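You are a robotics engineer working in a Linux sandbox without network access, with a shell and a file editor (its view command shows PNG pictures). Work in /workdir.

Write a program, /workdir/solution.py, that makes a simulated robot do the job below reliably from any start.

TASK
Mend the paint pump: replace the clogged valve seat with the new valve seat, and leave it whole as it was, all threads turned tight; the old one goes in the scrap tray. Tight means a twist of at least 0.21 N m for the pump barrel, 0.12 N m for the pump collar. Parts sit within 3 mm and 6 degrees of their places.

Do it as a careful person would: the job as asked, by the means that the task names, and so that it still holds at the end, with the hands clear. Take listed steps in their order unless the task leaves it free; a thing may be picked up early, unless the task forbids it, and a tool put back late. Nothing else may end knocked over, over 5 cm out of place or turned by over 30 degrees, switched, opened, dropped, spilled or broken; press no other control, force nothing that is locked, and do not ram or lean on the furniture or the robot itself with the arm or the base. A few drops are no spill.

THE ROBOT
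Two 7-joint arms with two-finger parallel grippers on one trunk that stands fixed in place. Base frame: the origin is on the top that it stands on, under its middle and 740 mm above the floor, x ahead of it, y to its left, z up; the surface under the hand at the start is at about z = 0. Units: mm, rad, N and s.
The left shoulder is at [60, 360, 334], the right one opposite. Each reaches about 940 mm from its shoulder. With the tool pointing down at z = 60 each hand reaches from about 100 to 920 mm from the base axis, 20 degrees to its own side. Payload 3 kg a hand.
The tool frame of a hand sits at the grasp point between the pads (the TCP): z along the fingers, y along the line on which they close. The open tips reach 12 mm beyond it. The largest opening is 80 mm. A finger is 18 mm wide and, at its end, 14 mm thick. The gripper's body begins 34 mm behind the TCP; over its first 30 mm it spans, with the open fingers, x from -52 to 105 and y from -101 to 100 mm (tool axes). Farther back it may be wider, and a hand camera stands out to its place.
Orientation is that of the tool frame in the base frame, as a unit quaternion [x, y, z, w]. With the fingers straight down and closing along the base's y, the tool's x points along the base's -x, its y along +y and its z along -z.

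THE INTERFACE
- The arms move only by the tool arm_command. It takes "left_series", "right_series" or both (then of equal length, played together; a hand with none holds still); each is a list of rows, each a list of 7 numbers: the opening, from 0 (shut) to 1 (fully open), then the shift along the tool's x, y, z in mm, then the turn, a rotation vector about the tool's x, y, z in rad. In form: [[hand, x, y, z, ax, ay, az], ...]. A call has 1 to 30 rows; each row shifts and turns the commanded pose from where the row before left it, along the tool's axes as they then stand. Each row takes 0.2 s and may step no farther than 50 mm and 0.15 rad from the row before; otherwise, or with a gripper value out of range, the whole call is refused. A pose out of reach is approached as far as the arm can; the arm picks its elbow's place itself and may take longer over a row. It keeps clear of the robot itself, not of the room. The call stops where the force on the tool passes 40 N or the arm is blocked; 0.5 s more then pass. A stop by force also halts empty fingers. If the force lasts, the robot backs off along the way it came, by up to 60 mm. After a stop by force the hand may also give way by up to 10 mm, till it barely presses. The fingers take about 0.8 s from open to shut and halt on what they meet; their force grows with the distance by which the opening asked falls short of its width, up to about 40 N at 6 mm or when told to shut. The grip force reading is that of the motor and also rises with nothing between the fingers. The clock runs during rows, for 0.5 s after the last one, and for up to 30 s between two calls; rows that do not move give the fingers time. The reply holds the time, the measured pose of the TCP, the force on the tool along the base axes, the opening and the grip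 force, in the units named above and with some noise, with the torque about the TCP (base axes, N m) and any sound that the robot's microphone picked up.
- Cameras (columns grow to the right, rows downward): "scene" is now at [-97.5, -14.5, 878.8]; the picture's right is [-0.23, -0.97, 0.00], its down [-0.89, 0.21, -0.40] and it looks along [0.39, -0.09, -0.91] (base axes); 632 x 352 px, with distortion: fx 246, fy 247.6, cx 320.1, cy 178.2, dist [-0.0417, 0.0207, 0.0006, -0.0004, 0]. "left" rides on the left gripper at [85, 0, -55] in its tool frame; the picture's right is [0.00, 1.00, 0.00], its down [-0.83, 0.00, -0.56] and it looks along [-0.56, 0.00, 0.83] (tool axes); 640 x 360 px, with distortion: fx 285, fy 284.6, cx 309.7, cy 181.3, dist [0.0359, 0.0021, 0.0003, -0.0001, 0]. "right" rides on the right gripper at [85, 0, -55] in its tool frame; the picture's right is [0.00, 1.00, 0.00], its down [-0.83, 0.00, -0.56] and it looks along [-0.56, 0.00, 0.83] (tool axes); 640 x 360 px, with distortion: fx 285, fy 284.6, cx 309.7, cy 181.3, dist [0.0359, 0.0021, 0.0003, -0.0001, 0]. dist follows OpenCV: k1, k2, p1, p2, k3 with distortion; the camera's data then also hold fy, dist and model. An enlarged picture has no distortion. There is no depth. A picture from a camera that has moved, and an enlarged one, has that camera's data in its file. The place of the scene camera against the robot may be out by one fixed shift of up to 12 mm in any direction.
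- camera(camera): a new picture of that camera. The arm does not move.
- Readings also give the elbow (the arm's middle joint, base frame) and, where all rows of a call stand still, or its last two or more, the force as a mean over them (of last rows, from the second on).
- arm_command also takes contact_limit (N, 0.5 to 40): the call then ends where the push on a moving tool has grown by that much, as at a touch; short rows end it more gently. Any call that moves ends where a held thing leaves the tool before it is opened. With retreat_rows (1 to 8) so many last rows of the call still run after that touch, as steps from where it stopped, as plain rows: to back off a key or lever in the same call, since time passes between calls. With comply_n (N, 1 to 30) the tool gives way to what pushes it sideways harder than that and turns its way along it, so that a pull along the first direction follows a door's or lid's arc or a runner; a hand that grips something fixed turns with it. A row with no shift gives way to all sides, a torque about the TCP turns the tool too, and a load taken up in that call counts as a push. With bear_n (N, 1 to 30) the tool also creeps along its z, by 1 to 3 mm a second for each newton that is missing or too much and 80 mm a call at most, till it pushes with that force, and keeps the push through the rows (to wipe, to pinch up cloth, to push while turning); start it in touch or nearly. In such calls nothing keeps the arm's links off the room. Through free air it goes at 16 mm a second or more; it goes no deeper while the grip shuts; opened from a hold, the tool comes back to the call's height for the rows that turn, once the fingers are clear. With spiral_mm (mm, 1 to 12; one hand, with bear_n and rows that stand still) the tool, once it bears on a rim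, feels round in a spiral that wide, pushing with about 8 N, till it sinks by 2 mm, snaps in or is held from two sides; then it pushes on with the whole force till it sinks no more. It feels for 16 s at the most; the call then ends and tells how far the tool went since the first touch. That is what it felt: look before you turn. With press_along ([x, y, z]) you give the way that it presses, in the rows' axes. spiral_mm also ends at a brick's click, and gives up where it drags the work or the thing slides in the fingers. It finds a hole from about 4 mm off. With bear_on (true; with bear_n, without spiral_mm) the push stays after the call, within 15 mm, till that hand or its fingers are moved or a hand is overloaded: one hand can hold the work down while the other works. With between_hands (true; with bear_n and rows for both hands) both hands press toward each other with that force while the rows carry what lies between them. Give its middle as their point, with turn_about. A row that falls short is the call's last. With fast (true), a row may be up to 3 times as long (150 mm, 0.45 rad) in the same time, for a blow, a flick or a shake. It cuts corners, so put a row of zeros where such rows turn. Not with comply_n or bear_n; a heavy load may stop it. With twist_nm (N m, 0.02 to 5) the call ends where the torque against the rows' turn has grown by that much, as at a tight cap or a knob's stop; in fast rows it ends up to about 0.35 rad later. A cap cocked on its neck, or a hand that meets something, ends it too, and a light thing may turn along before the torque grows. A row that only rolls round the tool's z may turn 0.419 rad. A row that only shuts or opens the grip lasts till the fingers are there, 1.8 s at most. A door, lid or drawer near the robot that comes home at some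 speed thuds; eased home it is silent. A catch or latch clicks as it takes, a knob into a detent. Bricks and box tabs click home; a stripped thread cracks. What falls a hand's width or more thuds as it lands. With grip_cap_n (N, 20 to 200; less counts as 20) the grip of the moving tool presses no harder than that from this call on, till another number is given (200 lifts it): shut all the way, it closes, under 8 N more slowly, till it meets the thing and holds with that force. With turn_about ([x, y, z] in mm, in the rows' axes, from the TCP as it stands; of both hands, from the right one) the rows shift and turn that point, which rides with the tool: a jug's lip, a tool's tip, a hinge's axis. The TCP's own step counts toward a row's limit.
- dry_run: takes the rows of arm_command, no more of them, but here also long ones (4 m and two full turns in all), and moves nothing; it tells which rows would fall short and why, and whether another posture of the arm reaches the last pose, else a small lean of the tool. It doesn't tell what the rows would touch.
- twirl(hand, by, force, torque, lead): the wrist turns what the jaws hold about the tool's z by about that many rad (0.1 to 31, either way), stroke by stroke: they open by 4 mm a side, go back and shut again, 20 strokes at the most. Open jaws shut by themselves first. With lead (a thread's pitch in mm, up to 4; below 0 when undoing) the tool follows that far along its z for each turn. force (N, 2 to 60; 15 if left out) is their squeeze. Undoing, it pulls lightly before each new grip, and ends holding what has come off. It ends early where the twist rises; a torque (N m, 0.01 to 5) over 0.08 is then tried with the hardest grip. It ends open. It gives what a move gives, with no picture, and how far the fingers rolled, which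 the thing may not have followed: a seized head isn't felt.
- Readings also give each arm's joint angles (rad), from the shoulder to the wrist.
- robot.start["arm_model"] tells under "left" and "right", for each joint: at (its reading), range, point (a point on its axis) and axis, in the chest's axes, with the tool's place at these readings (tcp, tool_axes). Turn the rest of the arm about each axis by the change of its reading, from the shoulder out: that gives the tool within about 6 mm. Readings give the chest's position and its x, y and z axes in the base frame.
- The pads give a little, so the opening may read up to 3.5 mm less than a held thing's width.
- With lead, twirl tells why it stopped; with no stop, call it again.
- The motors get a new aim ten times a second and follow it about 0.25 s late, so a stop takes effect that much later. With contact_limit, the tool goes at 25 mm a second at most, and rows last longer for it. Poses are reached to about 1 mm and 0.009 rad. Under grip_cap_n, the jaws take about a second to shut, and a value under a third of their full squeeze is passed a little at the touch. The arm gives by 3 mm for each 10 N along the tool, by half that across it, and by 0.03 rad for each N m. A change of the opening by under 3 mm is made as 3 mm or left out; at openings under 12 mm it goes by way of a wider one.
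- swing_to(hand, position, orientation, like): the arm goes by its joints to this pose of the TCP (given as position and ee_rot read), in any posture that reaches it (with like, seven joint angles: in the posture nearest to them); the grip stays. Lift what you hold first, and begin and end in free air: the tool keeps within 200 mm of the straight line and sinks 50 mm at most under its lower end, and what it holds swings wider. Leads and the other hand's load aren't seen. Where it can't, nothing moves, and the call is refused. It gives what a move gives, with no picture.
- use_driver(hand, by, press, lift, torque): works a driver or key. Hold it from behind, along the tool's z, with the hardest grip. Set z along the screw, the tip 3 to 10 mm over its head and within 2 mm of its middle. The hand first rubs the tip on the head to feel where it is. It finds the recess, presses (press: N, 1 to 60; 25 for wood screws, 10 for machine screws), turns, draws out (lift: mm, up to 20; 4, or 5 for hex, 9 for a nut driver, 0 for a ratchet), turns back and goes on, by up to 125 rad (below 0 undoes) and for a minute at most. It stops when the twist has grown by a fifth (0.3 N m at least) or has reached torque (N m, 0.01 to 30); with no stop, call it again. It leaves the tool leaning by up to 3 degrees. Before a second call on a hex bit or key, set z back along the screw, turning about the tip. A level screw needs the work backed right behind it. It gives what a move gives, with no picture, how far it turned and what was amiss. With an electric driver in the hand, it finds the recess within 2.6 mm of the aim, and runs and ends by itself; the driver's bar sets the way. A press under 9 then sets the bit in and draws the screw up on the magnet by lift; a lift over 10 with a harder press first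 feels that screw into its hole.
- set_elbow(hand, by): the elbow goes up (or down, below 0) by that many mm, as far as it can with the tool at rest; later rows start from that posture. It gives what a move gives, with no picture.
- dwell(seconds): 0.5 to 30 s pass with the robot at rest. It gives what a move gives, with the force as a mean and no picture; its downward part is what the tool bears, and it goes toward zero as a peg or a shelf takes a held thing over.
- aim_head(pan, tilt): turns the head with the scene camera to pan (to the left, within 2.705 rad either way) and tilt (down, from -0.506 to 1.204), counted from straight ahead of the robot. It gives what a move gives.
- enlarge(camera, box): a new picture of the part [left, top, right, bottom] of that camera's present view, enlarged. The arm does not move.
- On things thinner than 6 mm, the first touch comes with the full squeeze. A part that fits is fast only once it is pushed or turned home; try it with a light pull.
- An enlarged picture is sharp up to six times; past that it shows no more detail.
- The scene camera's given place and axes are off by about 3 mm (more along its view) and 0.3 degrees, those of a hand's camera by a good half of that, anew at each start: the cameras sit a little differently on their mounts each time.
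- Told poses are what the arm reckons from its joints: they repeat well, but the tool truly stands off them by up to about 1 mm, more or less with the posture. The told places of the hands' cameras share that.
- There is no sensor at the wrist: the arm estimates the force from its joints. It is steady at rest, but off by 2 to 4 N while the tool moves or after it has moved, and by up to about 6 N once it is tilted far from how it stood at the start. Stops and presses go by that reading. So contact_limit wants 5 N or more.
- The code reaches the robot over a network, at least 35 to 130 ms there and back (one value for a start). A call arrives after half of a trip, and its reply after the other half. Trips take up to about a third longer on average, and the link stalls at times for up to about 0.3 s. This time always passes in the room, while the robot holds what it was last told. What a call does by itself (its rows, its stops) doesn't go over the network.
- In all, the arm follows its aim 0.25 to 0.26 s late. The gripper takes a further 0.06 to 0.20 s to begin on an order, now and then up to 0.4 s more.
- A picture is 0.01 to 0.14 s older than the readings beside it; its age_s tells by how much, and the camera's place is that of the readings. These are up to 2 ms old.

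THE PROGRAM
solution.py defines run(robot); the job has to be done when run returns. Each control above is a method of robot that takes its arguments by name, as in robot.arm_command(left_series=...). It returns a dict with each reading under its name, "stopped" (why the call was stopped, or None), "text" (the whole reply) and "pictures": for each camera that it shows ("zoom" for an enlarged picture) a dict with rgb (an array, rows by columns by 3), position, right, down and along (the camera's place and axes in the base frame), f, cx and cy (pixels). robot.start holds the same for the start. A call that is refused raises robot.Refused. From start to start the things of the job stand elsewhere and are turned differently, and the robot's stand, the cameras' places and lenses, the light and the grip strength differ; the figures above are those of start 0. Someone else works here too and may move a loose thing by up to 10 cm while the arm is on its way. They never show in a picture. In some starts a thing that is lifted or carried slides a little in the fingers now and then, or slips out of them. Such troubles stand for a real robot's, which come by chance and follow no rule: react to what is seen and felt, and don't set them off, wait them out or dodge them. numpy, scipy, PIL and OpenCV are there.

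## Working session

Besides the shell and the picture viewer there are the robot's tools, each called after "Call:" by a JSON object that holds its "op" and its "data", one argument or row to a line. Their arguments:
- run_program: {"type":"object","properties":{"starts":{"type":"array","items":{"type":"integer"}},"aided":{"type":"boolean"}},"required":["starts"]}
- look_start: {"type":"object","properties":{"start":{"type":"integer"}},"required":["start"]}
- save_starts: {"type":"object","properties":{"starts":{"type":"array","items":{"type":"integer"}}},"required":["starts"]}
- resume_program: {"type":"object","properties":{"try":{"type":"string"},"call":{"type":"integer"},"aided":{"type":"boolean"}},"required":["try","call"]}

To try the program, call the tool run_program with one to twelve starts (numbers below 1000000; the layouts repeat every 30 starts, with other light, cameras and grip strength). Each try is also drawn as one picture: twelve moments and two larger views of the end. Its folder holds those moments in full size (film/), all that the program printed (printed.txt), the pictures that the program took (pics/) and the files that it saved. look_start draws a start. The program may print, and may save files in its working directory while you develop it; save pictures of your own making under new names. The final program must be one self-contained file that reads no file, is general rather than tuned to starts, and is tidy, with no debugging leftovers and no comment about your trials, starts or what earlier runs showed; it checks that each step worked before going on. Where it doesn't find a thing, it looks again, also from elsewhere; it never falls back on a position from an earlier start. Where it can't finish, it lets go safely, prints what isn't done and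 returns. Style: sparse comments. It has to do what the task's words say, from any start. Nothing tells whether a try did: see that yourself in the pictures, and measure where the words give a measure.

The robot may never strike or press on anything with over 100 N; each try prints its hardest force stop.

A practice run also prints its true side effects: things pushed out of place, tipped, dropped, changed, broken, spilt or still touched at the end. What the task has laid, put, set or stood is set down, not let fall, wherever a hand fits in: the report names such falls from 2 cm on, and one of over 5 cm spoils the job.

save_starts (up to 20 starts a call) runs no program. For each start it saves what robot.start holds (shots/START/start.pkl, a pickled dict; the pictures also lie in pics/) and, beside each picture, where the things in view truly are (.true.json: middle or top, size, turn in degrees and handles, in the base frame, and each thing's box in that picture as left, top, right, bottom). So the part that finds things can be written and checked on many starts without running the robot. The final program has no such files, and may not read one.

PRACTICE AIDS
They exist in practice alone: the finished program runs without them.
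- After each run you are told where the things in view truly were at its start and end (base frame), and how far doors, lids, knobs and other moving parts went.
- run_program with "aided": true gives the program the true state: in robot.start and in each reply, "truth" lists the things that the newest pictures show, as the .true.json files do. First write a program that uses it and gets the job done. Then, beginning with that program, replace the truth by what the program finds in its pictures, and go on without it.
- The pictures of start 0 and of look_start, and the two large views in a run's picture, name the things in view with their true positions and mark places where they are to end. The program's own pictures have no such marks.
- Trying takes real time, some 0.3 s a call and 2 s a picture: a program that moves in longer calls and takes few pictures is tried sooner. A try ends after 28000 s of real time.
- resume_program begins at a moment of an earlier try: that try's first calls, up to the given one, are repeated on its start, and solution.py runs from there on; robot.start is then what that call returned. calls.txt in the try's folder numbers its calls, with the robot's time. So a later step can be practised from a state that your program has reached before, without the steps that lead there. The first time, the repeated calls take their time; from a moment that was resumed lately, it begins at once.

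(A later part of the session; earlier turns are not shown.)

```bash
cd /workdir; cat /tmp/v6.out | tail -60; ps aux | grep v6 | head; wc -l dev/p*.py
```

```text
root        61  0.0  0.0      0     0 ?        I<   Dec26   0:00 [kworker/R-ipv6_addrconf]
agent    10056  0.0  0.0   4320  2672 ?        S    00:24   0:00 grep v6
    29 dev/p0_log.py
    88 dev/p1_geo.py
   165 dev/p2_shape.py
   220 dev/p3_vis.py
   271 dev/p4_arm.py
   106 dev/p5_find.py
   455 dev/p6_world.py
   839 dev/p7_job.py
  2173 total
```

```bash
cd /workdir; cat dev/p1_geo.py dev/p2_shape.py dev/p3_vis.py
```

```text
"""Mend the paint pump: swap the clogged valve seat for the new one.

The barrel comes off with collar, plunger and head still on it. The small parts wait on the
tub's lid while the seat is changed. Lengths are in mm, angles in rad, in the base frame.
"""
from contextlib import suppress
from itertools import chain, islice, product

import cv2
import numpy as np
from scipy.spatial.transform import Rotation

UP = np.array([0.0, 0.0, 1.0])
LEVEL = np.eye(3)
TAU = 2 * np.pi


class Failed(Exception):
    """A step did not work."""


class NoRoom(Failed):
    pass


def norm(v):
    return float(np.linalg.norm(v))


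def unit(v):
    return np.asarray(v, float) / norm(v)


def wrap(angle):
    return (angle + np.pi) % TAU - np.pi


def bearing(v):
    return float(np.arctan2(v[1], v[0]))


def toward(angle):
    return np.array([np.cos(angle), np.sin(angle), 0.0])


def at_height(p, z):
    return np.array([p[0], p[1], z], float)


def turn(vector):
    angle = norm(vector)
    if angle < 1e-12:
        return LEVEL
    x, y, z = np.asarray(vector) / angle
    k = np.array([[0, -z, y], [z, 0, -x], [-y, x, 0]])
    return LEVEL + np.sin(angle) * k + (1 - np.cos(angle)) * k @ k


def turn_vector(rotation):
    return Rotation.from_matrix(rotation).as_rotvec()


def lean(axes):
    return float(np.arccos(np.clip(axes[2, 2], -1, 1)))


def best_first(options):
    return sorted(options, key=lambda option: -option[0])


def grid(*ranges):
    return np.stack(np.meshgrid(*(np.arange(*r) for r in ranges)), -1).reshape(-1, len(ranges))


def disc(radius, step):
    points = step * grid(*[(-int(radius / step), int(radius / step) + 1)] * 2, (0.0, 1))
    return points[np.linalg.norm(points, axis=1) <= radius]


def ring(count):
    return np.array([toward(a) for a in np.arange(count) * TAU / count])


def tool_down(side, tilt=0.0):
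    """Tool axes for a hand that leans toward the bearing `side`, its camera on top."""
    return turn(UP * side) @ np.diag([-1.0, 1.0, -1.0]) @ turn([0, tilt, 0])


class Solid:
    """A turned shape, from closed (radius, height) profiles that run upward on the outside."""
    GRAIN = 4

    def __init__(self, *profiles):
        self.profiles = [np.array(p, float) for p in profiles]
        self.radius, self.height = np.vstack(self.profiles).max(0)
        size = (np.array([self.height, self.radius]) * self.GRAIN + 6).astype(int)
        body = np.zeros(size, np.uint8)
        for p in self.profiles:
            cv2.fillPoly(body, [np.round((p + [0, 0.5]) * self.GRAIN).astype(np.int32)], 1)
        self.body = cv2.erode(body, np.ones((3, 3), np.uint8)) > 0
        rims = []
        for r, z in np.unique(np.vstack(self.profiles), axis=0):
            a = np.linspace(0, TAU, int(min(5 * r, 100 + r)), endpoint=False)
            c, s = np.cos(a), np.sin(a)
            rims.append(np.c_[r * c, r * s, z + 0 * a, -s, c, 0 * a])
        self.rims = np.vstack(rims)

    def carrying(self, other, height):
        return Solid(*self.profiles, *(p + [0, height] for p in other.profiles))

    def hides(self, points, eye):
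        rays = eye - points
        far = np.linalg.norm(rays, axis=1)[:, None]
        rays = rays / far
        span = np.hypot(self.radius, self.height / 2)
        middle = ((UP * self.height / 2 - points) * rays).sum(1)[:, None]
        first, last = np.clip(middle - span, 0.6, far), np.clip(middle + span, 0.6, far)
        p = points[:, None] + rays[:, None] * (first + np.linspace(0, 1, 44) ** 1.6 * (last - first))[..., None]
        rows = np.clip((p[..., 2] + 0.5) * self.GRAIN + 0.5, 0, self.body.shape[0] - 1).astype(int)
        cols = np.minimum(np.hypot(p[..., 0], p[..., 1]) * self.GRAIN + 0.5, self.body.shape[1] - 1)
        return self.body[rows, cols.astype(int)].any(1)

    def outline(self, eye):
        """Points and directions of the rims and flanks that show from `eye`, in the shape's axes."""
        lines = [self.rims]
        for p in self.profiles:
            for (r0, z0), (r1, z1) in zip(p, p[1:]):
                if z1 - z0 < 2:
                    continue
                c = (r0 + (r1 - r0) / (z1 - z0) * (eye[2] - z0)) / max(norm(eye[:2]), 1e-6)
                t = np.linspace(0.1, 0.9, int(min(z1 - z0, 40)))[:, None]
                for side in (1, -1) if abs(c) < 1 else ():
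                    out = toward(bearing(eye) + side * np.arccos(c))
                    a, b = out * r0 + UP * z0, out * r1 + UP * z1
                    lines.append(np.c_[a + t * (b - a), np.tile(unit(b - a), (len(t), 1))])
        lines = np.vstack(lines)
        lines = lines[~self.hides(lines[:, :3], eye)]
        return lines[:, :3], lines[:, 3:]


class Coil(Solid):
    """A spring seen from the side, where its wire shows rather than its hull."""

    def __init__(self, *profiles):
        super().__init__(*profiles)
        a = np.linspace(-3, 3, 150) * TAU
        self.wire = np.c_[9.15 * np.cos(a), 9.15 * np.sin(a), np.clip(15 + a, 0.9, 29.1)]

    def outline(self, eye):
        along = np.gradient(self.wire, axis=0)
        out = np.cross(along, eye - self.wire)
        out *= 0.9 / np.linalg.norm(out, axis=1)[:, None]
        return np.vstack([self.wire + out, self.wire - out]), np.vstack([along, along])


def beyond(sides):
    """Signed distance from a box, given the distances past each pair of its faces."""
    return np.linalg.norm(np.maximum(sides, 0), axis=-1) + np.minimum(sides.max(-1), 0)


class Body:
    """A turned shape at a place."""

    def __init__(self, solid, foot, axes=LEVEL):
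        self.solid, self.foot, self.axes = solid, np.array(foot, float), axes

    def at(self, height):
        return self.foot + self.axes[:, 2] * height

    def middle(self):
        return self.at(self.solid.height / 2)

    def upright(self):
        return lean(self.axes) < 0.4

    def moved(self, shift, tilt=(0, 0, 0), pivot=0.0):
        axes = turn(tilt) @ self.axes
        return Body(self.solid, self.at(pivot) + shift - axes[:, 2] * pivot, axes)

    def skin(self):
        return self.solid.rims[::4, :3] @ self.axes.T + self.foot

    def hides(self, points, eye):
        return self.solid.hides((points - self.foot) @ self.axes, (eye - self.foot) @ self.axes)

    def gap(self, points):
        p = (points - self.foot) @ self.axes
        r, z = np.hypot(p[:, 0], p[:, 1]), p[:, 2]
        return np.min([beyond(np.c_[r - q[:, 0].max(), np.maximum(z - q[:, 1].max(), q[:, 1].min() - z)])
                       for q in self.solid.profiles], 0)


def resting(solid, pivot, point, tilt, heading, roll):
    """A body that lies on `point` with the height `pivot` of its axis over it, its top tilted toward `heading`."""
    axes = turn(UP * heading) @ turn([0, tilt, 0]) @ turn(UP * roll)
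    lowest = (np.vstack(solid.profiles) @ [-np.sin(tilt), np.cos(tilt)]).min()
    return Body(solid, at_height(point - axes[:, 2] * pivot, point[2] - lowest), axes)


class Slab:
    """A box, from its extents along its own axes."""

    def __init__(self, extents, origin=np.zeros(3), axes=LEVEL):
        self.extents, self.origin, self.axes = np.array(extents, float), origin, axes
        self.middle, self.half = origin + axes @ self.extents.mean(1), np.ptp(self.extents, axis=1) / 2

    def gap(self, points):
        return beyond(np.abs((points - self.middle) @ self.axes) - self.half)

    def hides(self, points, eye):
        start, rays = (points - self.middle) @ self.axes, (eye - points) @ self.axes + 1e-9
        a, b = (-self.half - start) / rays, (self.half - start) / rays
        return np.maximum(np.minimum(a, b).max(1), 0) < np.minimum(np.maximum(a, b).min(1), 1)

    def skin(self, step):
        lines = [np.linspace(-1, 1, int(np.ceil(2 * h / step)) + 1) for h in self.half]
        grid = np.stack(np.meshgrid(*lines), -1).reshape(-1, 3)
        return self.middle + grid[np.abs(grid).max(1) == 1] * self.half @ self.axes.T


class Balls:
    def __init__(self, centres, radii):
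        self.centres, self.radii = centres, radii

    def gap(self, points):
        return (np.linalg.norm(points[:, None] - self.centres, axis=2) - self.radii).min(1)


def drum(radius, low, high):
    return [(0, low), (radius, low), (radius, high), (0, high)]


LID, BOSS, NECK, TRAY_FLOOR = 124.0, 132.0, 144.0, 4.0
PITCH, THREAD, SUNK = 3.0, 9.5, 98.0
TUB = Solid([(0, 106), (78.7, 106), (78.7, 123.3), (0, 124)],
            [(0, 124), (22.8, 124), (21.9, 132), (0, 132)],
            [(8.5, 132), (15.4, 132), (15.4, 142.2), (13.2, 144), (8.5, 144)])
POT = Solid(drum(71, 0, 35), drum(74, 35, 70), drum(77, 70, 106))
SEAT = Solid([(5.5, 0), (7.2, 0), (8.1, 1), (8.1, 8), (12.4, 8), (12.4, 11), (9.2, 11), (9.2, 19), (8.3, 20),
              (5.5, 20)])
POPPET = Solid([(0, 0), (4.1, 0), (5.2, 1), (5.2, 6), (7.7, 6), (7.7, 16), (6, 18), (0, 18)])
CAGE = Solid([(0, 23), (9.7, 23), (9.7, 0), (12.45, 0), (12.45, 25.5), (11.1, 27), (0, 27)],
             [(0, 27), (6.9, 27), (6.9, 33), (5.35, 35), (0, 35)])
SPRING = Solid([(8.3, 0), (10, 0), (10, 30), (8.3, 30)])
COIL = Coil(*SPRING.profiles)
BARREL = Solid([(0, 12), (15.5, 12), (15.5, 0), (19.4, 0), (19.4, 82), (0, 82)], drum(21.9, 82, 98))
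HEAD = Solid(drum(15, 0, 24), drum(18, 24, 28))
PUMP = BARREL.carrying(HEAD, SUNK)
BASE = Solid(drum(100, 0, 420))
STAND = [Body(Solid(drum(55, 0, 85)), np.zeros(3)), Slab([(-110, 75), (-29, 29), (85, 112)])]
MAST, TABLE = Body(Solid(drum(36, 112, 800)), np.zeros(3)), Slab([(-900, 2000), (-2000, 2000), (-100, 0)])


# hue, its spread, least saturation
PAINTS = (51, 14, 0.5), (26, 10, 0.4), (222, 20, 0.35), (180, 22, 0.33), (356, 16, 0.35)
YELLOW, BROWN, BLUE, TEAL, RED = PAINTS


class View:
    """An enlarged picture; `mount` corrects the camera's told place and axes, in its own axes."""

    def __init__(self, picture, mount=np.zeros(6), balance=np.ones(3)):
        self.rgb, self.balance = np.asarray(picture['rgb'], np.float32), balance
        self.f, self.centre = picture['f'], np.array([picture['cx'], picture['cy']])
        self.told = np.array(picture['position'], float)
        u, _, vt = np.linalg.svd(np.array([picture[k] for k in ('right', 'down', 'along')], float).T)
        self.told_axes = u @ vt
        self.size = np.array(self.rgb.shape[1::-1])
        self.soft = cv2.GaussianBlur(np.sqrt(self.rgb + 12), (0, 0), 1.0)
        self.fields, self.masks, self.blockers = {}, {}, []
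        self.remount(mount)

    def remount(self, mount):
        self.eye = self.told + self.told_axes @ mount[:3]
        self.axes = self.told_axes @ turn(mount[3:])
        return self

    def project(self, points):
        p = (points - self.eye) @ self.axes
        return self.centre + self.f * p[..., :2] / np.maximum(p[..., 2:], 1.0)

    def on_level(self, pixels, z):
        xy = (np.asarray(pixels, float) - self.centre) / self.f
        rays = np.concatenate([xy, np.ones_like(xy[..., :1])], -1) @ self.axes.T
        return self.eye + rays * (z - self.eye[2]) / np.minimum(rays[..., 2:], -1e-3)

    def scale(self, point):
        return self.f / max((point - self.eye) @ self.axes[:, 2], 1.0)

    def shows(self, pixels, margin=2):
        return ((pixels > margin) & (pixels < self.size - 1 - margin)).all(-1)

    def mask(self, *colours):
        if colours not in self.masks:
            rgb = cv2.GaussianBlur(self.rgb, (0, 0), 0.7) * np.float32(self.balance / 255)
            h, s, v = cv2.split(cv2.cvtColor(rgb, cv2.COLOR_RGB2HSV))
            self.masks[colours] = np.float32(np.any([
                (np.abs((h - hue + 180) % 360 - 180) < spread) & (s > least) & (v > 0.08)
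                for hue, spread, least in colours], 0))
        return self.masks[colours]

    def blots(self, colour, size):
        """How much more of a colour there is within `size` pixels than round them."""
        mask = self.mask(colour)
        return cv2.GaussianBlur(mask, (0, 0), size / 3) - 1.5 * cv2.GaussianBlur(mask, (0, 0), size)

    def clutter(self, size):
        """How much edges of many directions crowd within `size` pixels, leaving out those of coloured things."""
        field = self.field(size / 20) * (1 - cv2.dilate(self.mask(*PAINTS), np.ones((7, 7))))[..., None]
        strength, common = (cv2.GaussianBlur(f, (0, 0), size / 3) for f in (np.linalg.norm(field, axis=2), field))
        return strength - np.linalg.norm(common, axis=2)

    def sample(self, image, points):
        return pick(image, self.project(points))

    def field(self, blur):
        """Direction of the edges as a doubled angle, of length near 1 on a clear edge."""
        blur = max(1.0, 2 ** (round(2 * np.log2(blur)) / 2))
        if blur not in self.fields:
            image = cv2.GaussianBlur(self.soft, (0, 0), 0.6 * blur)
            gx, gy = cv2.Sobel(image, -1, 1, 0), cv2.Sobel(image, -1, 0, 1)
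            xx, yy, xy = (gx * gx).sum(2), (gy * gy).sum(2), (gx * gy).sum(2)
            floor = 6 * np.median(xx + yy) + 0.6 / blur ** 2
            self.fields[blur] = np.dstack([xx - yy, 2 * xy]) / (xx + yy + floor)[..., None]
        return self.fields[blur]

    def sees(self, points, but=None):
        seen = self.shows(self.project(points)) & ((points - self.eye) @ self.axes[:, 2] > 5)
        for blocker in self.blockers:
            if getattr(blocker, 'solid', self) is not but:
                seen &= ~blocker.hides(points, self.eye)
        return seen

    def trace(self, body):
        """The visible outline: points in the body's axes, their pixels and the normals there."""
        local, along = body.solid.outline((self.eye - body.foot) @ body.axes)
        points = local @ body.axes.T + body.foot
        pixels = self.project(points)
        d = self.project(points + 0.05 * along @ body.axes.T) - pixels
        normals = d[:, ::-1] * [1, -1] / (np.linalg.norm(d, axis=1)[:, None] + 1e-9)
        keep = self.sees(points, body.solid)
        return local[keep], pixels[keep], normals[keep]

    def match(self, body, shifts=np.zeros((1, 3)), slack=0.0):
        """How well the outline lies on edges (at most 1), for each shift of the body."""
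        local, _, normals = self.trace(body)
        if len(local) < 20:
            return np.zeros(len(shifts))
        every = 1 + len(local) * len(shifts) // 250000
        points = (local @ body.axes.T + body.foot)[::every]
        blur = slack * self.scale(points.mean(0))
        return self.agreement(self.project(points + shifts[:, None]), normals[::every], blur).mean(1)

    def sharpness(self, body):
        """How much of the outline lies right on sharp edges; a shadow has none."""
        _, pixels, normals = self.trace(body)
        if len(pixels) < 20:
            return 0.0
        play = max(0.35 * self.scale(body.middle()), 0.8)
        offset, trust = self.edges(pixels, normals, 2 * play)
        return (trust * np.exp(-(offset / play) ** 2)).mean()

    def agreement(self, pixels, normals, blur):
        x, y = np.moveaxis(normals, -1, 0)
        return (pick(self.field(max(1.0, blur)), pixels) * np.stack([x * x - y * y, 2 * x * y], -1)).sum(-1)

    def edges(self, pixels, normals, reach):
        """Offset of the nearest clear edge along each normal, and how far it can be trusted."""
        t = np.arange(-np.ceil(reach) - 2, np.ceil(reach) + 2.1, 0.5)
        along = normals[:, ::-1] * [1, -1]
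        line = pixels[:, None] + normals[:, None] * t[:, None]
        line = sum(pick(self.soft, line + k * along[:, None]) for k in (-1.5, 0, 1.5)) / 3
        rise = np.linalg.norm(line[:, 4:] - line[:, :-4], axis=2)
        t = t[2:-2]
        peak = (rise[:, 1:-1] >= rise[:, :-2]) & (rise[:, 1:-1] > rise[:, 2:])
        merit = peak * np.sqrt(rise[:, 1:-1]) * np.exp(-(t[1:-1] / reach) ** 2)
        i, k = np.arange(len(pixels)), merit.argmax(1) + 1
        a, b, c = rise[i, k - 1], rise[i, k], rise[i, k + 1]
        offset = t[k] + 0.25 * np.clip((c - a) / np.maximum(2 * b - a - c, 1e-6), -1, 1)
        return offset, peak.any(1) * b ** 2 / (b ** 2 + 0.5 ** 2)


def pick(image, pixels):
    flat = pixels.reshape(-1, 2).astype(np.float32)
    padded = np.pad(flat, ((0, -len(flat) % 256), (0, 0))).reshape(-1, 256, 2)
    values = cv2.remap(image, padded, None, cv2.INTER_LINEAR)
    return values.reshape(-1, *image.shape[2:])[:len(flat)].reshape(pixels.shape[:-1] + image.shape[2:])


def fit(scene, spread, reaches=(1.2, 0.8, 0.5, 0.35, 0.35)):
    """Find the x, near 0 within `spread`, that lays the outlines on the edges.

    scene(x) yields pairs of a view and a body.
    """
    spread = np.array(spread, float)
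    x = np.zeros(len(spread))
    for reach in reaches:
        traces, gaps, trust = [], [], []
        for view, body in scene(x):
            local, pixels, normals = view.trace(body)
            traces.append((local, pixels, normals))
            if len(local):
                span = np.clip(reach * view.scale(body.at(local[:, 2].mean())), 1.5, 14)
                offset, weight = view.edges(pixels, normals, span)
                gaps.append(offset)
                trust.append(np.c_[weight, np.full(len(local), 0.35 * span)])
        if not gaps:
            break
        gaps, (weight, width) = np.concatenate(gaps), np.vstack(trust).T
        slope = np.array([np.concatenate([
            ((view.project(local @ body.axes.T + body.foot) - pixels) * normals).sum(1)
            for (view, body), (local, pixels, normals) in zip(scene(x + d), traces)])
            for d in np.diag(spread) * 0.01]).T * 100
        step = np.zeros(len(x))
        for k in range(6):
            w = 0.3 * weight / width ** 2 / (1 + ((gaps - slope @ step) / (width * (1 + (k < 2)))) ** 2) ** 2
            step = np.linalg.solve(slope.T * w @ slope + np.eye(len(x)), slope.T * w @ gaps - x / spread)
        x = x + step * spread
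    return x


def place(view, body, radius):
    """The body at its best level shift within `radius`, and how well it matches there."""
    while radius > 0.8:
        step = max(0.35, radius / 14)
        shifts = disc(radius, step)
        body = body.moved(shifts[view.match(body, shifts, slack=0.6 * step).argmax()])
        radius = 2 * step
    body = body.moved([*fit(lambda x: [(view, body.moved([*x, 0]))], [1, 1], (0.7, 0.45, 0.35)), 0])
    return body, view.match(body)[0]


def on_axis(view, body, rises, play):
    """The body at the best of the rises along its axis, with `play` to the sides, and how well it matches."""
    body = body.moved(UP * rises[view.match(body, rises[:, None] * UP, 0.5).argmax()])

    def posed(x):
        return body.moved(x[:3], [*x[3:], 0])

    body = posed(fit(lambda x: [(view, posed(x))], [play, play, 2, play / 20, play / 20]))
    return body, view.match(body)[0]


class Camera:
    def __init__(self, robot, name):
        self.robot, self.name, self.frame = robot, name, None
        self.mount, self.balance = np.zeros(6), np.ones(3)

    def take_frame(self, origin=np.zeros(3), axes=LEVEL):
        """A plain picture tells where points, given from this origin in these axes, fall in the view."""
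        picture = dict(self.robot.camera(camera=self.name)['pictures'][self.name])
        picture['position'] = np.array(picture['position']) - origin
        for key in ('position', 'right', 'down', 'along'):
            picture[key] = np.array(picture[key]) @ axes
        self.frame = View(picture)

    def enlarge(self, point, radius):
        size = self.frame.size
        half = size * np.clip(radius * self.frame.scale(point) / size[1], 1 / 12, 0.5)
        middle = np.clip(self.frame.project(point), half, size - half)
        reply = self.robot.enlarge(camera=self.name, box=[int(round(v)) for v in (*(middle - half), *(middle + half))])
        LOG.shot(self.name, reply)  # debug
        return View(reply['pictures']['zoom'], self.mount, self.balance)

    def set_white(self, views, tub):
        """Take the colour cast from the grey lid."""
        points = tub.at(LID) + disc(72, 4)
        grey = np.median(np.vstack([view.sample(view.rgb, points)[view.sees(points)] for view in views]), 0) + 1
        self.balance = grey.mean() / grey
        LOG('white', self.name, self.balance)  # debug
        for view in views:
            view.balance = self.balance
```

```bash
cd /workdir; cat dev/p4_arm.py dev/p5_find.py
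```

```text
HAND = np.vstack([Slab([(-24, 24), (-101, 101), (-100, -34)]).skin(16),
                  Slab([(-52, -28), (-16, 16), (-87, -46)]).skin(14),
                  Slab([(-11, 11), (-22, 22), (-15, 15)], np.array([93, 0, -69]), turn([0, -0.6, 0])).skin(14),
                  Slab([(28, 82), (-12, 12), (-97, -75)]).skin(20)])


def fingers(width, origin=np.zeros(3), axes=LEVEL):
    return [Slab([x, sorted(side * (width / 2 + np.array(y))), z], origin, axes) for side in (1, -1)
            for x, y, z in (((-9, 9), (0, 14), (-12, 12)), ((-10, 10), (4, 28), (-34, -12)))]


def pose_at(p, side, tilt=0.0):
    return np.array([*p[:3], side, tilt], float)


def shifted(pose, shift):
    return pose_at(pose[:3] + shift, *pose[3:])


def backed(pose, distance):
    return shifted(pose, -distance * tool_down(*pose[3:])[:, 2])


class Arm:
    """One arm. A pose is the tool's place, the side its hand leans to, and its tilt."""

    def __init__(self, robot, name):
        self.robot, self.name = robot, name
        model, chest = robot.start['arm_model'][name], np.array(robot.start['chest position'])
        self.zero, self.limits = np.array(model['at']), np.array(model['range'])
        self.pivots, self.lines = np.array(model['point']) + chest, [unit(a) for a in model['axis']]
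        self.tcp, self.tool = np.array(model['tcp']) + chest, np.array(model['tool_axes']).T
        self.base = at_height(self.pivots[0], 0)
        outward = np.sign(self.base[1])
        self.rest = pose_at(self.base + [240, 270 * outward, 450], outward * np.pi / 4)
        self.rest_joints = self.solve(self.rest)
        self.at_rest = self.bulk(self.rest_joints)
        self.opening, self.load, self.held_width = 1.0, np.zeros((0, 3)), 0.0
        self.calm, self.offset = True, np.zeros(3)
        self.read(robot.start)
        self.camera = Camera(robot, name)
        self.camera.take_frame(self.p, self.axes)

    def read(self, reply):
        def get(key):
            return np.array(reply[f'{self.name}_{key}'], float)
        self.axes = Rotation.from_quat(get('ee_rot')).as_matrix()
        self.p = get('position') + self.axes @ self.offset
        self.joints, self.width = get('joint angles'), float(get('grip_width'))
        self.force, self.torque = get('force'), get('ft_torque')
        side = bearing(self.axes[:, 1]) - np.pi / 2
        self.pose = pose_at(self.p, side, np.arctan2(-self.axes[:, 2] @ toward(side), -self.axes[2, 2]))
        return reply

    def chain(self, joints):
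        axes, shift, pivots, lines = LEVEL, np.zeros(3), [], []
        for pivot, line, angle in zip(self.pivots, self.lines, joints - self.zero):
            pivots.append(axes @ pivot + shift)
            lines.append(axes @ line)
            axes = axes @ turn(line * angle)
            shift = pivots[-1] - axes @ pivot
        return axes @ self.tcp + shift, axes @ self.tool, np.array(pivots), np.array(lines)

    def solve(self, pose, seed=None, margin=0.1):
        """Joint angles for a pose, with the elbow up, or None."""
        middle, half = self.limits.mean(1), np.ptp(self.limits, axis=1) / 2
        if seed is None:
            sense, out = np.sign(self.lines[0][2]), bearing(pose[:3] - self.base)
            seed = [sense * out, 0.2, 0, 2.3, 0, 0.7, wrap(sense * (out - pose[3]) - middle[6]) + middle[6]]
        q, goal = np.array(seed, float), tool_down(*pose[3:])
        for _ in range(25):
            p, axes, pivots, lines = self.chain(q)
            miss = np.r_[(pose[:3] - p) / 300, turn_vector(goal @ axes.T)]
            if norm(miss) < 2e-3:
                return q if (np.abs(q - middle) < half - margin).all() and q[3] > 0.9 else None
            slope = np.vstack([np.cross(lines, p - pivots).T / 300, lines.T])
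            ease = -0.1 * ((q - middle) / half) ** 5 - 0.3 * q * (np.arange(7) == 2)
            step = ease + slope.T @ np.linalg.solve(slope @ slope.T + 1e-4 * np.eye(6), miss - slope @ ease)
            q += step * min(1, 0.5 / np.abs(step).max())
        return None

    def links(self, joints):
        """The wrist and the forearm."""
        p, axes, pivots, lines = self.chain(joints)
        flange = np.array([(0, 0, -130), (-50, 0, -140), (0, 0, -170), (0, 0, -212)]) @ axes.T + p
        wrist = pivots[5] + np.outer([0, 55, -55], lines[5])
        forearm = np.linspace(pivots[5], pivots[3], 6)[1:-1]
        return Balls(np.vstack([flange, wrist, forearm]), np.array([52, 45, 52, 52, 60, 52, 52, 68, 68, 68, 68]))

    def bulk(self, joints):
        """The whole arm, as the other one has to keep clear of it."""
        (p, axes, pivots, _), links = self.chain(joints), self.links(joints)
        hand = np.array([(0, -60, -50), (0, 60, -50), (70, 0, -65), (0, 0, -10)]) @ axes.T + p
        return Balls(np.vstack([links.centres, hand, pivots[1:4]]), np.r_[links.radii, 70, 70, 55, 45, 140, 110, 110])

    def hull(self, width):
        return np.vstack([HAND, *(f.skin(12) for f in fingers(width))])

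    def gap(self, pose, joints, hull, obstacles):
        links = self.links(joints)
        points = np.vstack([hull @ tool_down(*pose[3:]).T + pose[:3], links.centres])
        radii = np.r_[np.zeros(len(hull)), links.radii]
        return min((o.gap(points) - radii).min() for o in obstacles)

    def room(self, poses, hull, obstacles, margin=0.15, joints=None):
        """Least clearance over poses that follow one another; very low if one is out of reach."""
        least = np.inf
        for pose in poses:
            joints = self.solve(pose, joints, margin)
            if joints is None:
                return -1000.0
            least = min(least, self.gap(pose, joints, hull, obstacles))
            if least < 0:
                break
        return least

    def sweep(self, a, b):
        """Poses from a to b, swinging round the arm's base."""
        ends = np.array([[norm((p[:3] - self.base)[:2]), bearing(p[:3] - self.base), *p[2:]] for p in (a, b)])
        change = np.abs(ends[1] - ends[0])
        length = norm(change[:3] * [1, ends[:, 0].max(), 1])
        count = int(np.ceil(max(length / 35, norm(change[3:]) / 0.13, 1e-9)))
        return [pose_at(self.base + r * toward(angle) + UP * z, side, tilt)
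                for r, angle, z, side, tilt in np.linspace(*ends, count + 1)[1:]]

    def detours(self, start, goal):
        yield [start, goal]
        for z in range(int(max(start[2], goal[2])) + 20, 470, 45):
            yield [start, *(shifted(p, UP * (z - p[2])) for p in (start, goal)), goal]
        chance = np.random.default_rng(0)
        for _ in range(200):
            ups = [p + np.r_[max(340 - p[2], 0) * chance.uniform() * np.r_[chance.normal(0, 0.35, 2), 1],
                             chance.normal(0, 0.25), -p[4] * chance.uniform()] for p in (start, goal)]
            out = np.mean([bearing(p[:3] - self.base) for p in ups]) + chance.normal(0, 0.4)
            hub = self.base + toward(out) * chance.uniform(330, 600) + UP * chance.uniform(300, 480)
            yield [start, ups[0], pose_at(hub, (start[3] + goal[3]) / 2), ups[1], goal]

    def routes(self, goal, obstacles):
        end = self.solve(goal)
        if end is None:
            return
        hull, start = np.vstack([self.hull(self.width), self.load]), self.pose
        ends = [(p, min(self.gap(p, q, hull, obstacles), 7) - 2) for p, q in ((start, self.joints), (goal, end))]
        sense = np.sign(self.lines[0][2])
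        side = start[3] + sense * (end[0] - self.joints[0] - end[6] + self.joints[6])
        side += wrap(goal[3] - side)
        ways_round = [side] + [s for s in (side - TAU, side + TAU) if abs(s - start[3]) < 5.5]
        for stops in chain(*zip(*(self.detours(start, pose_at(goal, s, goal[4])) for s in ways_round))):
            path, joints = [p for a, b in zip(stops, stops[1:]) for p in self.sweep(a, b)], self.joints
            for pose in path:
                joints = self.solve(pose, joints, margin=0.03)
                need = min(15, *(gap + 0.1 * norm((pose - p)[:2]) for p, gap in ends))
                if joints is None or self.gap(pose, joints, hull, obstacles) < need:
                    break
            else:
                yield path

    def can_follow(self, path):
        p, axes, rows = self.p, self.axes, []
        for pose in path[::-1 - len(path) // 30][::-1]:
            ahead = tool_down(*pose[3:])
            rows.append([self.opening, *map(float, np.r_[(pose[:3] - p) @ axes, turn_vector(axes.T @ ahead)])])
            p, axes = pose[:3], ahead
        text = self.robot.dry_run(**{self.name + '_series': rows})['text']
        if 'fall short' in text: LOG('DRY', path[-1], text[:200])  # debug
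        return 'fall short' not in text

    def command(self, rows, **options):
        series = [[self.opening, *map(float, row)] for row in rows]
        reply = self.read(self.robot.arm_command(**{self.name + '_series': series}, **options))
        LOG.step(self, reply, len(rows), options)  # debug
        self.calm = False
        self.check_grip()
        return reply

    def pause(self):
        if not self.calm:
            self.read(self.robot.dwell(seconds=0.5))
            self.calm = True
            self.check_grip()

    def check_grip(self):
        if self.width < self.held_width - 3:
            self.held_width = 0.0
            raise Failed(f'a part slipped from the {self.name} hand')

    def move(self, *poses, step=40.0, **options):
        """Go through the poses in straight lines; True if the arm was stopped on the way."""
        ahead = [(pose[:3] - axes @ self.offset, axes) for pose in poses for axes in [tool_down(*pose[3:])]]
        for _ in range(len(ahead) + 20):
            p, axes, rows = self.p - self.axes @ self.offset, self.axes, []
            while ahead and len(rows) < 30:
                shift, spin = ahead[0][0] - p, turn_vector(axes.T @ ahead[0][1])
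                count = np.ceil(max(norm(shift) / step, norm(spin) / 0.145, 1e-9) - 1e-6)
                if count <= 1:
                    count, ahead = 1, ahead[1:]
                rows.append(np.r_[shift @ axes, spin] / count)
                p, axes = p + shift / count, axes @ turn(spin / count)
            if self.command(rows, **options)['stopped']:
                return True
            if not ahead:
                break
        return False

    def go(self, *poses, step=40.0):
        if self.move(*poses, step=step) or norm(self.p - poses[-1][:3]) > 12:
            raise Failed(f'the {self.name} arm was held up')

    def nudge(self, shift, step=4.0, **options):
        """Shift the tool without turning it; True if it was stopped on the way."""
        count = int(np.clip(np.ceil(norm(shift) / step), 1, 30))
        return bool(self.command([np.r_[shift @ self.axes / count, 0, 0, 0]] * count, **options)['stopped'])

    def settle(self, pose, within=0.4, point=np.zeros(3)):
        """Bring a point of the tool to where the pose has it."""
        axes = tool_down(*pose[3:])
        for k in range(6):
            self.pause()
            miss = pose[:3] - self.p + (axes - self.axes) @ point
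            if norm(miss) > 4 or norm(turn_vector(self.axes.T @ axes)) > 0.013 + 0.002 * k:
                self.go(pose, step=15)
            elif norm(miss * [1, 1, 0.5]) > within + 0.04 * k:
                self.nudge(0.75 * miss)
            else:
                break

    def travel(self, goal, obstacles):
        """False, with no move, if there is no clear way."""
        path = next(filter(self.can_follow, islice(self.routes(goal, obstacles), 8)), None)
        if path:
            self.go(*path)
            self.settle(goal, 2.5)
        return bool(path)

    def swing_to_rest(self):
        turned = Rotation.from_matrix(tool_down(*self.rest[3:])).as_quat()
        self.read(self.robot.swing_to(hand=self.name, position=self.rest[:3].tolist(), orientation=turned.tolist(),
                                      like=self.rest_joints.tolist()))
        LOG('   tuck', self.name, self.joints, self.p)  # debug

    def open(self, width):
        self.opening, self.load, self.held_width = min(1.0, width / 80), self.load[:0], 0.0
        self.command([np.zeros(6)])

    def shut(self):
        self.opening = 0.0
        self.command([np.zeros(6)])
        return self.width

    def look(self, point, radius):
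        """An enlarged picture round a point."""
        self.pause()
        view = self.camera.enlarge((point - self.p) @ self.axes + self.offset, radius)
        view.blockers = fingers(self.width - 2, self.p, self.axes)
        return view

    def centre_fingers(self):
        """Put the tool's point on the plane about which the open fingers look alike."""
        view = self.look(self.p + 5 * self.axes[:, 2], 45)
        y, z = np.meshgrid(np.arange(3, 17, 0.2) + self.width / 2, np.arange(-2.0, 11))
        face, light = np.dstack([np.full_like(y, 9), y, z]), view.soft.mean(2)

        def symmetry(shift):
            a, b = (np.diff(view.sample(light, self.p + (face * [1, k, 1] + shift) @ self.axes.T)) for k in (1, -1))
            return (a * b).sum() / (norm(a) * norm(b) + 1e-9)

        shift = max(grid((0, 1), (-3, 3, 0.05), (0, 1)), key=symmetry)
        LOG('fingers', self.name, shift[1], symmetry(shift))  # debug
        if symmetry(shift) > 0.6:
            self.offset, self.p = self.offset + shift, self.p + self.axes @ shift

def climb(score, x, steps, rounds=4):
    """Coordinate search with halving steps."""
    x, best = np.array(x, float), score(x)
    for k in range(rounds):
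        for move in np.tile(np.kron(np.diag(steps), [[1], [-1]]), (2, 1)) / 2 ** k:
            while (value := score(x + move)) > best:
                x, best = x + move, value
    return x, best


def find_tub(view):
    """A dark lid with spots of paint, on a light table."""
    light = cv2.GaussianBlur(view.rgb.mean(2), (0, 0), 1.0)
    spots, rim = grid((100, 680, 5), (-480, 480, 5), (0.0, 1)), ring(20)
    dark = (light < 0.58 * np.median(view.sample(light, spots))) * (1 - view.mask(RED))
    inside, outside = (view.sample(dark, spots[:, None] + rim * r + UP * LID).mean(1) for r in (66, 92))
    paint = cv2.dilate(view.mask(TEAL), np.ones((5, 5)))
    paint = view.sample(paint, spots[:, None] + np.vstack([rim * 30, rim * 45, rim * 60]) + UP * LID).max(1)
    score = inside - outside + 0.3 * paint
    return spots[score.argmax()] if score.max() > 0.7 else None


def leaflet_slabs(origin, heading):
    axes = turn(UP * heading)
    return [Slab([(-4, 8), (-212, 212), (0, 308)], origin, axes @ turn([0, 0.53, 0])),
            Slab([(0, 200), (-212, 212), (0, 12)], origin, axes),
            Slab([(100, 200), (-212, 212), (0, 190)], origin, axes)]


def find_leaflet(view):
    """The middle of the leaning sheet's lower edge and the way it faces away from the robot."""
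    corners = np.array([(0, -210, 0), (0, 210, 0), (155, 210, 264), (155, -210, 264)], float)
    ways = np.roll(corners, -1, 0) - corners
    along = np.repeat(ways, 16, 0)
    edge = np.repeat(corners, 16, 0) + along * np.tile(np.linspace(0.04, 0.96, 16), 4)[:, None]
    inside = corners[0] + grid((0.06, 1, 0.11), (0.06, 1, 0.147)) @ ways[:2]
    blue = view.rgb[..., 2] / (view.rgb.sum(2) + 10)
    white = cv2.GaussianBlur(blue * (view.rgb.mean(2) > 0.6 * np.median(view.rgb)), (0, 0), 2)
    table = np.median(view.sample(white, disc(200, 20) + [300, 0, 0]))
    white = np.clip((white - table) / 0.02, 0, 1) * np.clip(view.rgb.mean(2) / np.percentile(view.rgb, 75), 0, 1) ** 2

    def scores(origins, heading, blur):
        axes, origins = turn(UP * heading), origins[:, None]
        pixels = view.project(edge @ axes.T + origins)
        d = view.project((edge + 0.01 * along) @ axes.T + origins) - pixels
        normals = d[..., ::-1] * [1, -1] / np.linalg.norm(d, axis=-1, keepdims=True)
        return view.agreement(pixels, normals, blur).mean(1) + view.sample(white, inside @ axes.T + origins).mean(1)

    spots = grid((200, 680, 8), (-450, 450, 8), (0, 1))
    tries = [(s.max(), [*spots[s.argmax(), :2], heading])
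             for heading in np.arange(-0.6, 0.61, 0.05) for s in [scores(spots, heading, 3)]]
    x, score = max((climb(lambda x: scores(at_height(x, 0)[None], x[2], 1.4)[0], x, [4, 4, 0.02])
                    for _, x in sorted(tries)[-4:]), key=lambda t: t[1])
    return (at_height(x, 0), x[2]) if score > 0.7 else None


def tray_slab(origin, heading, extents=((-65, 65), (-50, 50), (0, 28))):
    return Slab(extents, at_height(origin, 0), turn(UP * heading))


def find_tray(view):
    red = view.mask(RED)
    spots = grid((40, 700, 4), (-520, 520, 4), (0, 1))
    near = view.sample(cv2.blur(red, (15, 15)), spots + UP * 20)
    if near.max() < 0.8:
        return None
    spots = spots[near > 0.5]
    middle = np.median(spots, 0)
    spots = disc(140, 2.5) + middle
    spots = spots[view.sees(spots + UP * 14)]
    vote = view.sample(red, spots) - 0.5

    def score(x):
        return vote @ tray_slab(x, x[2]).hides(spots, view.eye)

    first = max(([*middle[:2], heading] for heading in np.arange(0, np.pi, 0.15)), key=score)
    x, best = climb(score, first, [6, 6, 0.1])
    return (at_height(x, 0), x[2]) if best > 350 else None


def peak_bearing(votes, share):
    """The middle of the highest peak in votes that go once round."""
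    bearings = np.arange(len(votes)) * TAU / len(votes)
    near = np.abs(wrap(bearings - bearings[votes.argmax()])) < 0.35
    return bearing(near * np.maximum(votes - share * votes.max(), 0) @ ring(len(votes)))


def nozzle_heading(views, head):
    points = head.at(19) + ring(628)[:, None] * np.arange(26, 47, 2.0)[:, None]
    votes = 0
    for view in views:
        open_to_view = ~head.hides(points.reshape(-1, 3), view.eye).reshape(points.shape[:2])
        votes += (view.sample(view.mask(TEAL), points) * open_to_view).mean(1) / len(views)
    return peak_bearing(votes, 0.7) if votes.max() > 0.4 else None


def lid_paint(view, tub):
    """By bearing and radius: 1 where the lid shows paint, -1 where it shows none, 0 where it is hidden."""
    points = tub.at(LID) + ring(360)[:, None] * np.arange(30, 75, 2.0)[:, None]
    return (2 * view.sample(view.mask(TEAL), points) - 1) * view.sees(points.reshape(-1, 3)).reshape(360, -1)


def lid_turn(painted, seen):
    votes = np.array([(np.roll(painted, k, 0) * seen).sum() for k in range(360)])
    return peak_bearing(votes, 0.5) if votes.max() > 10 else None
```

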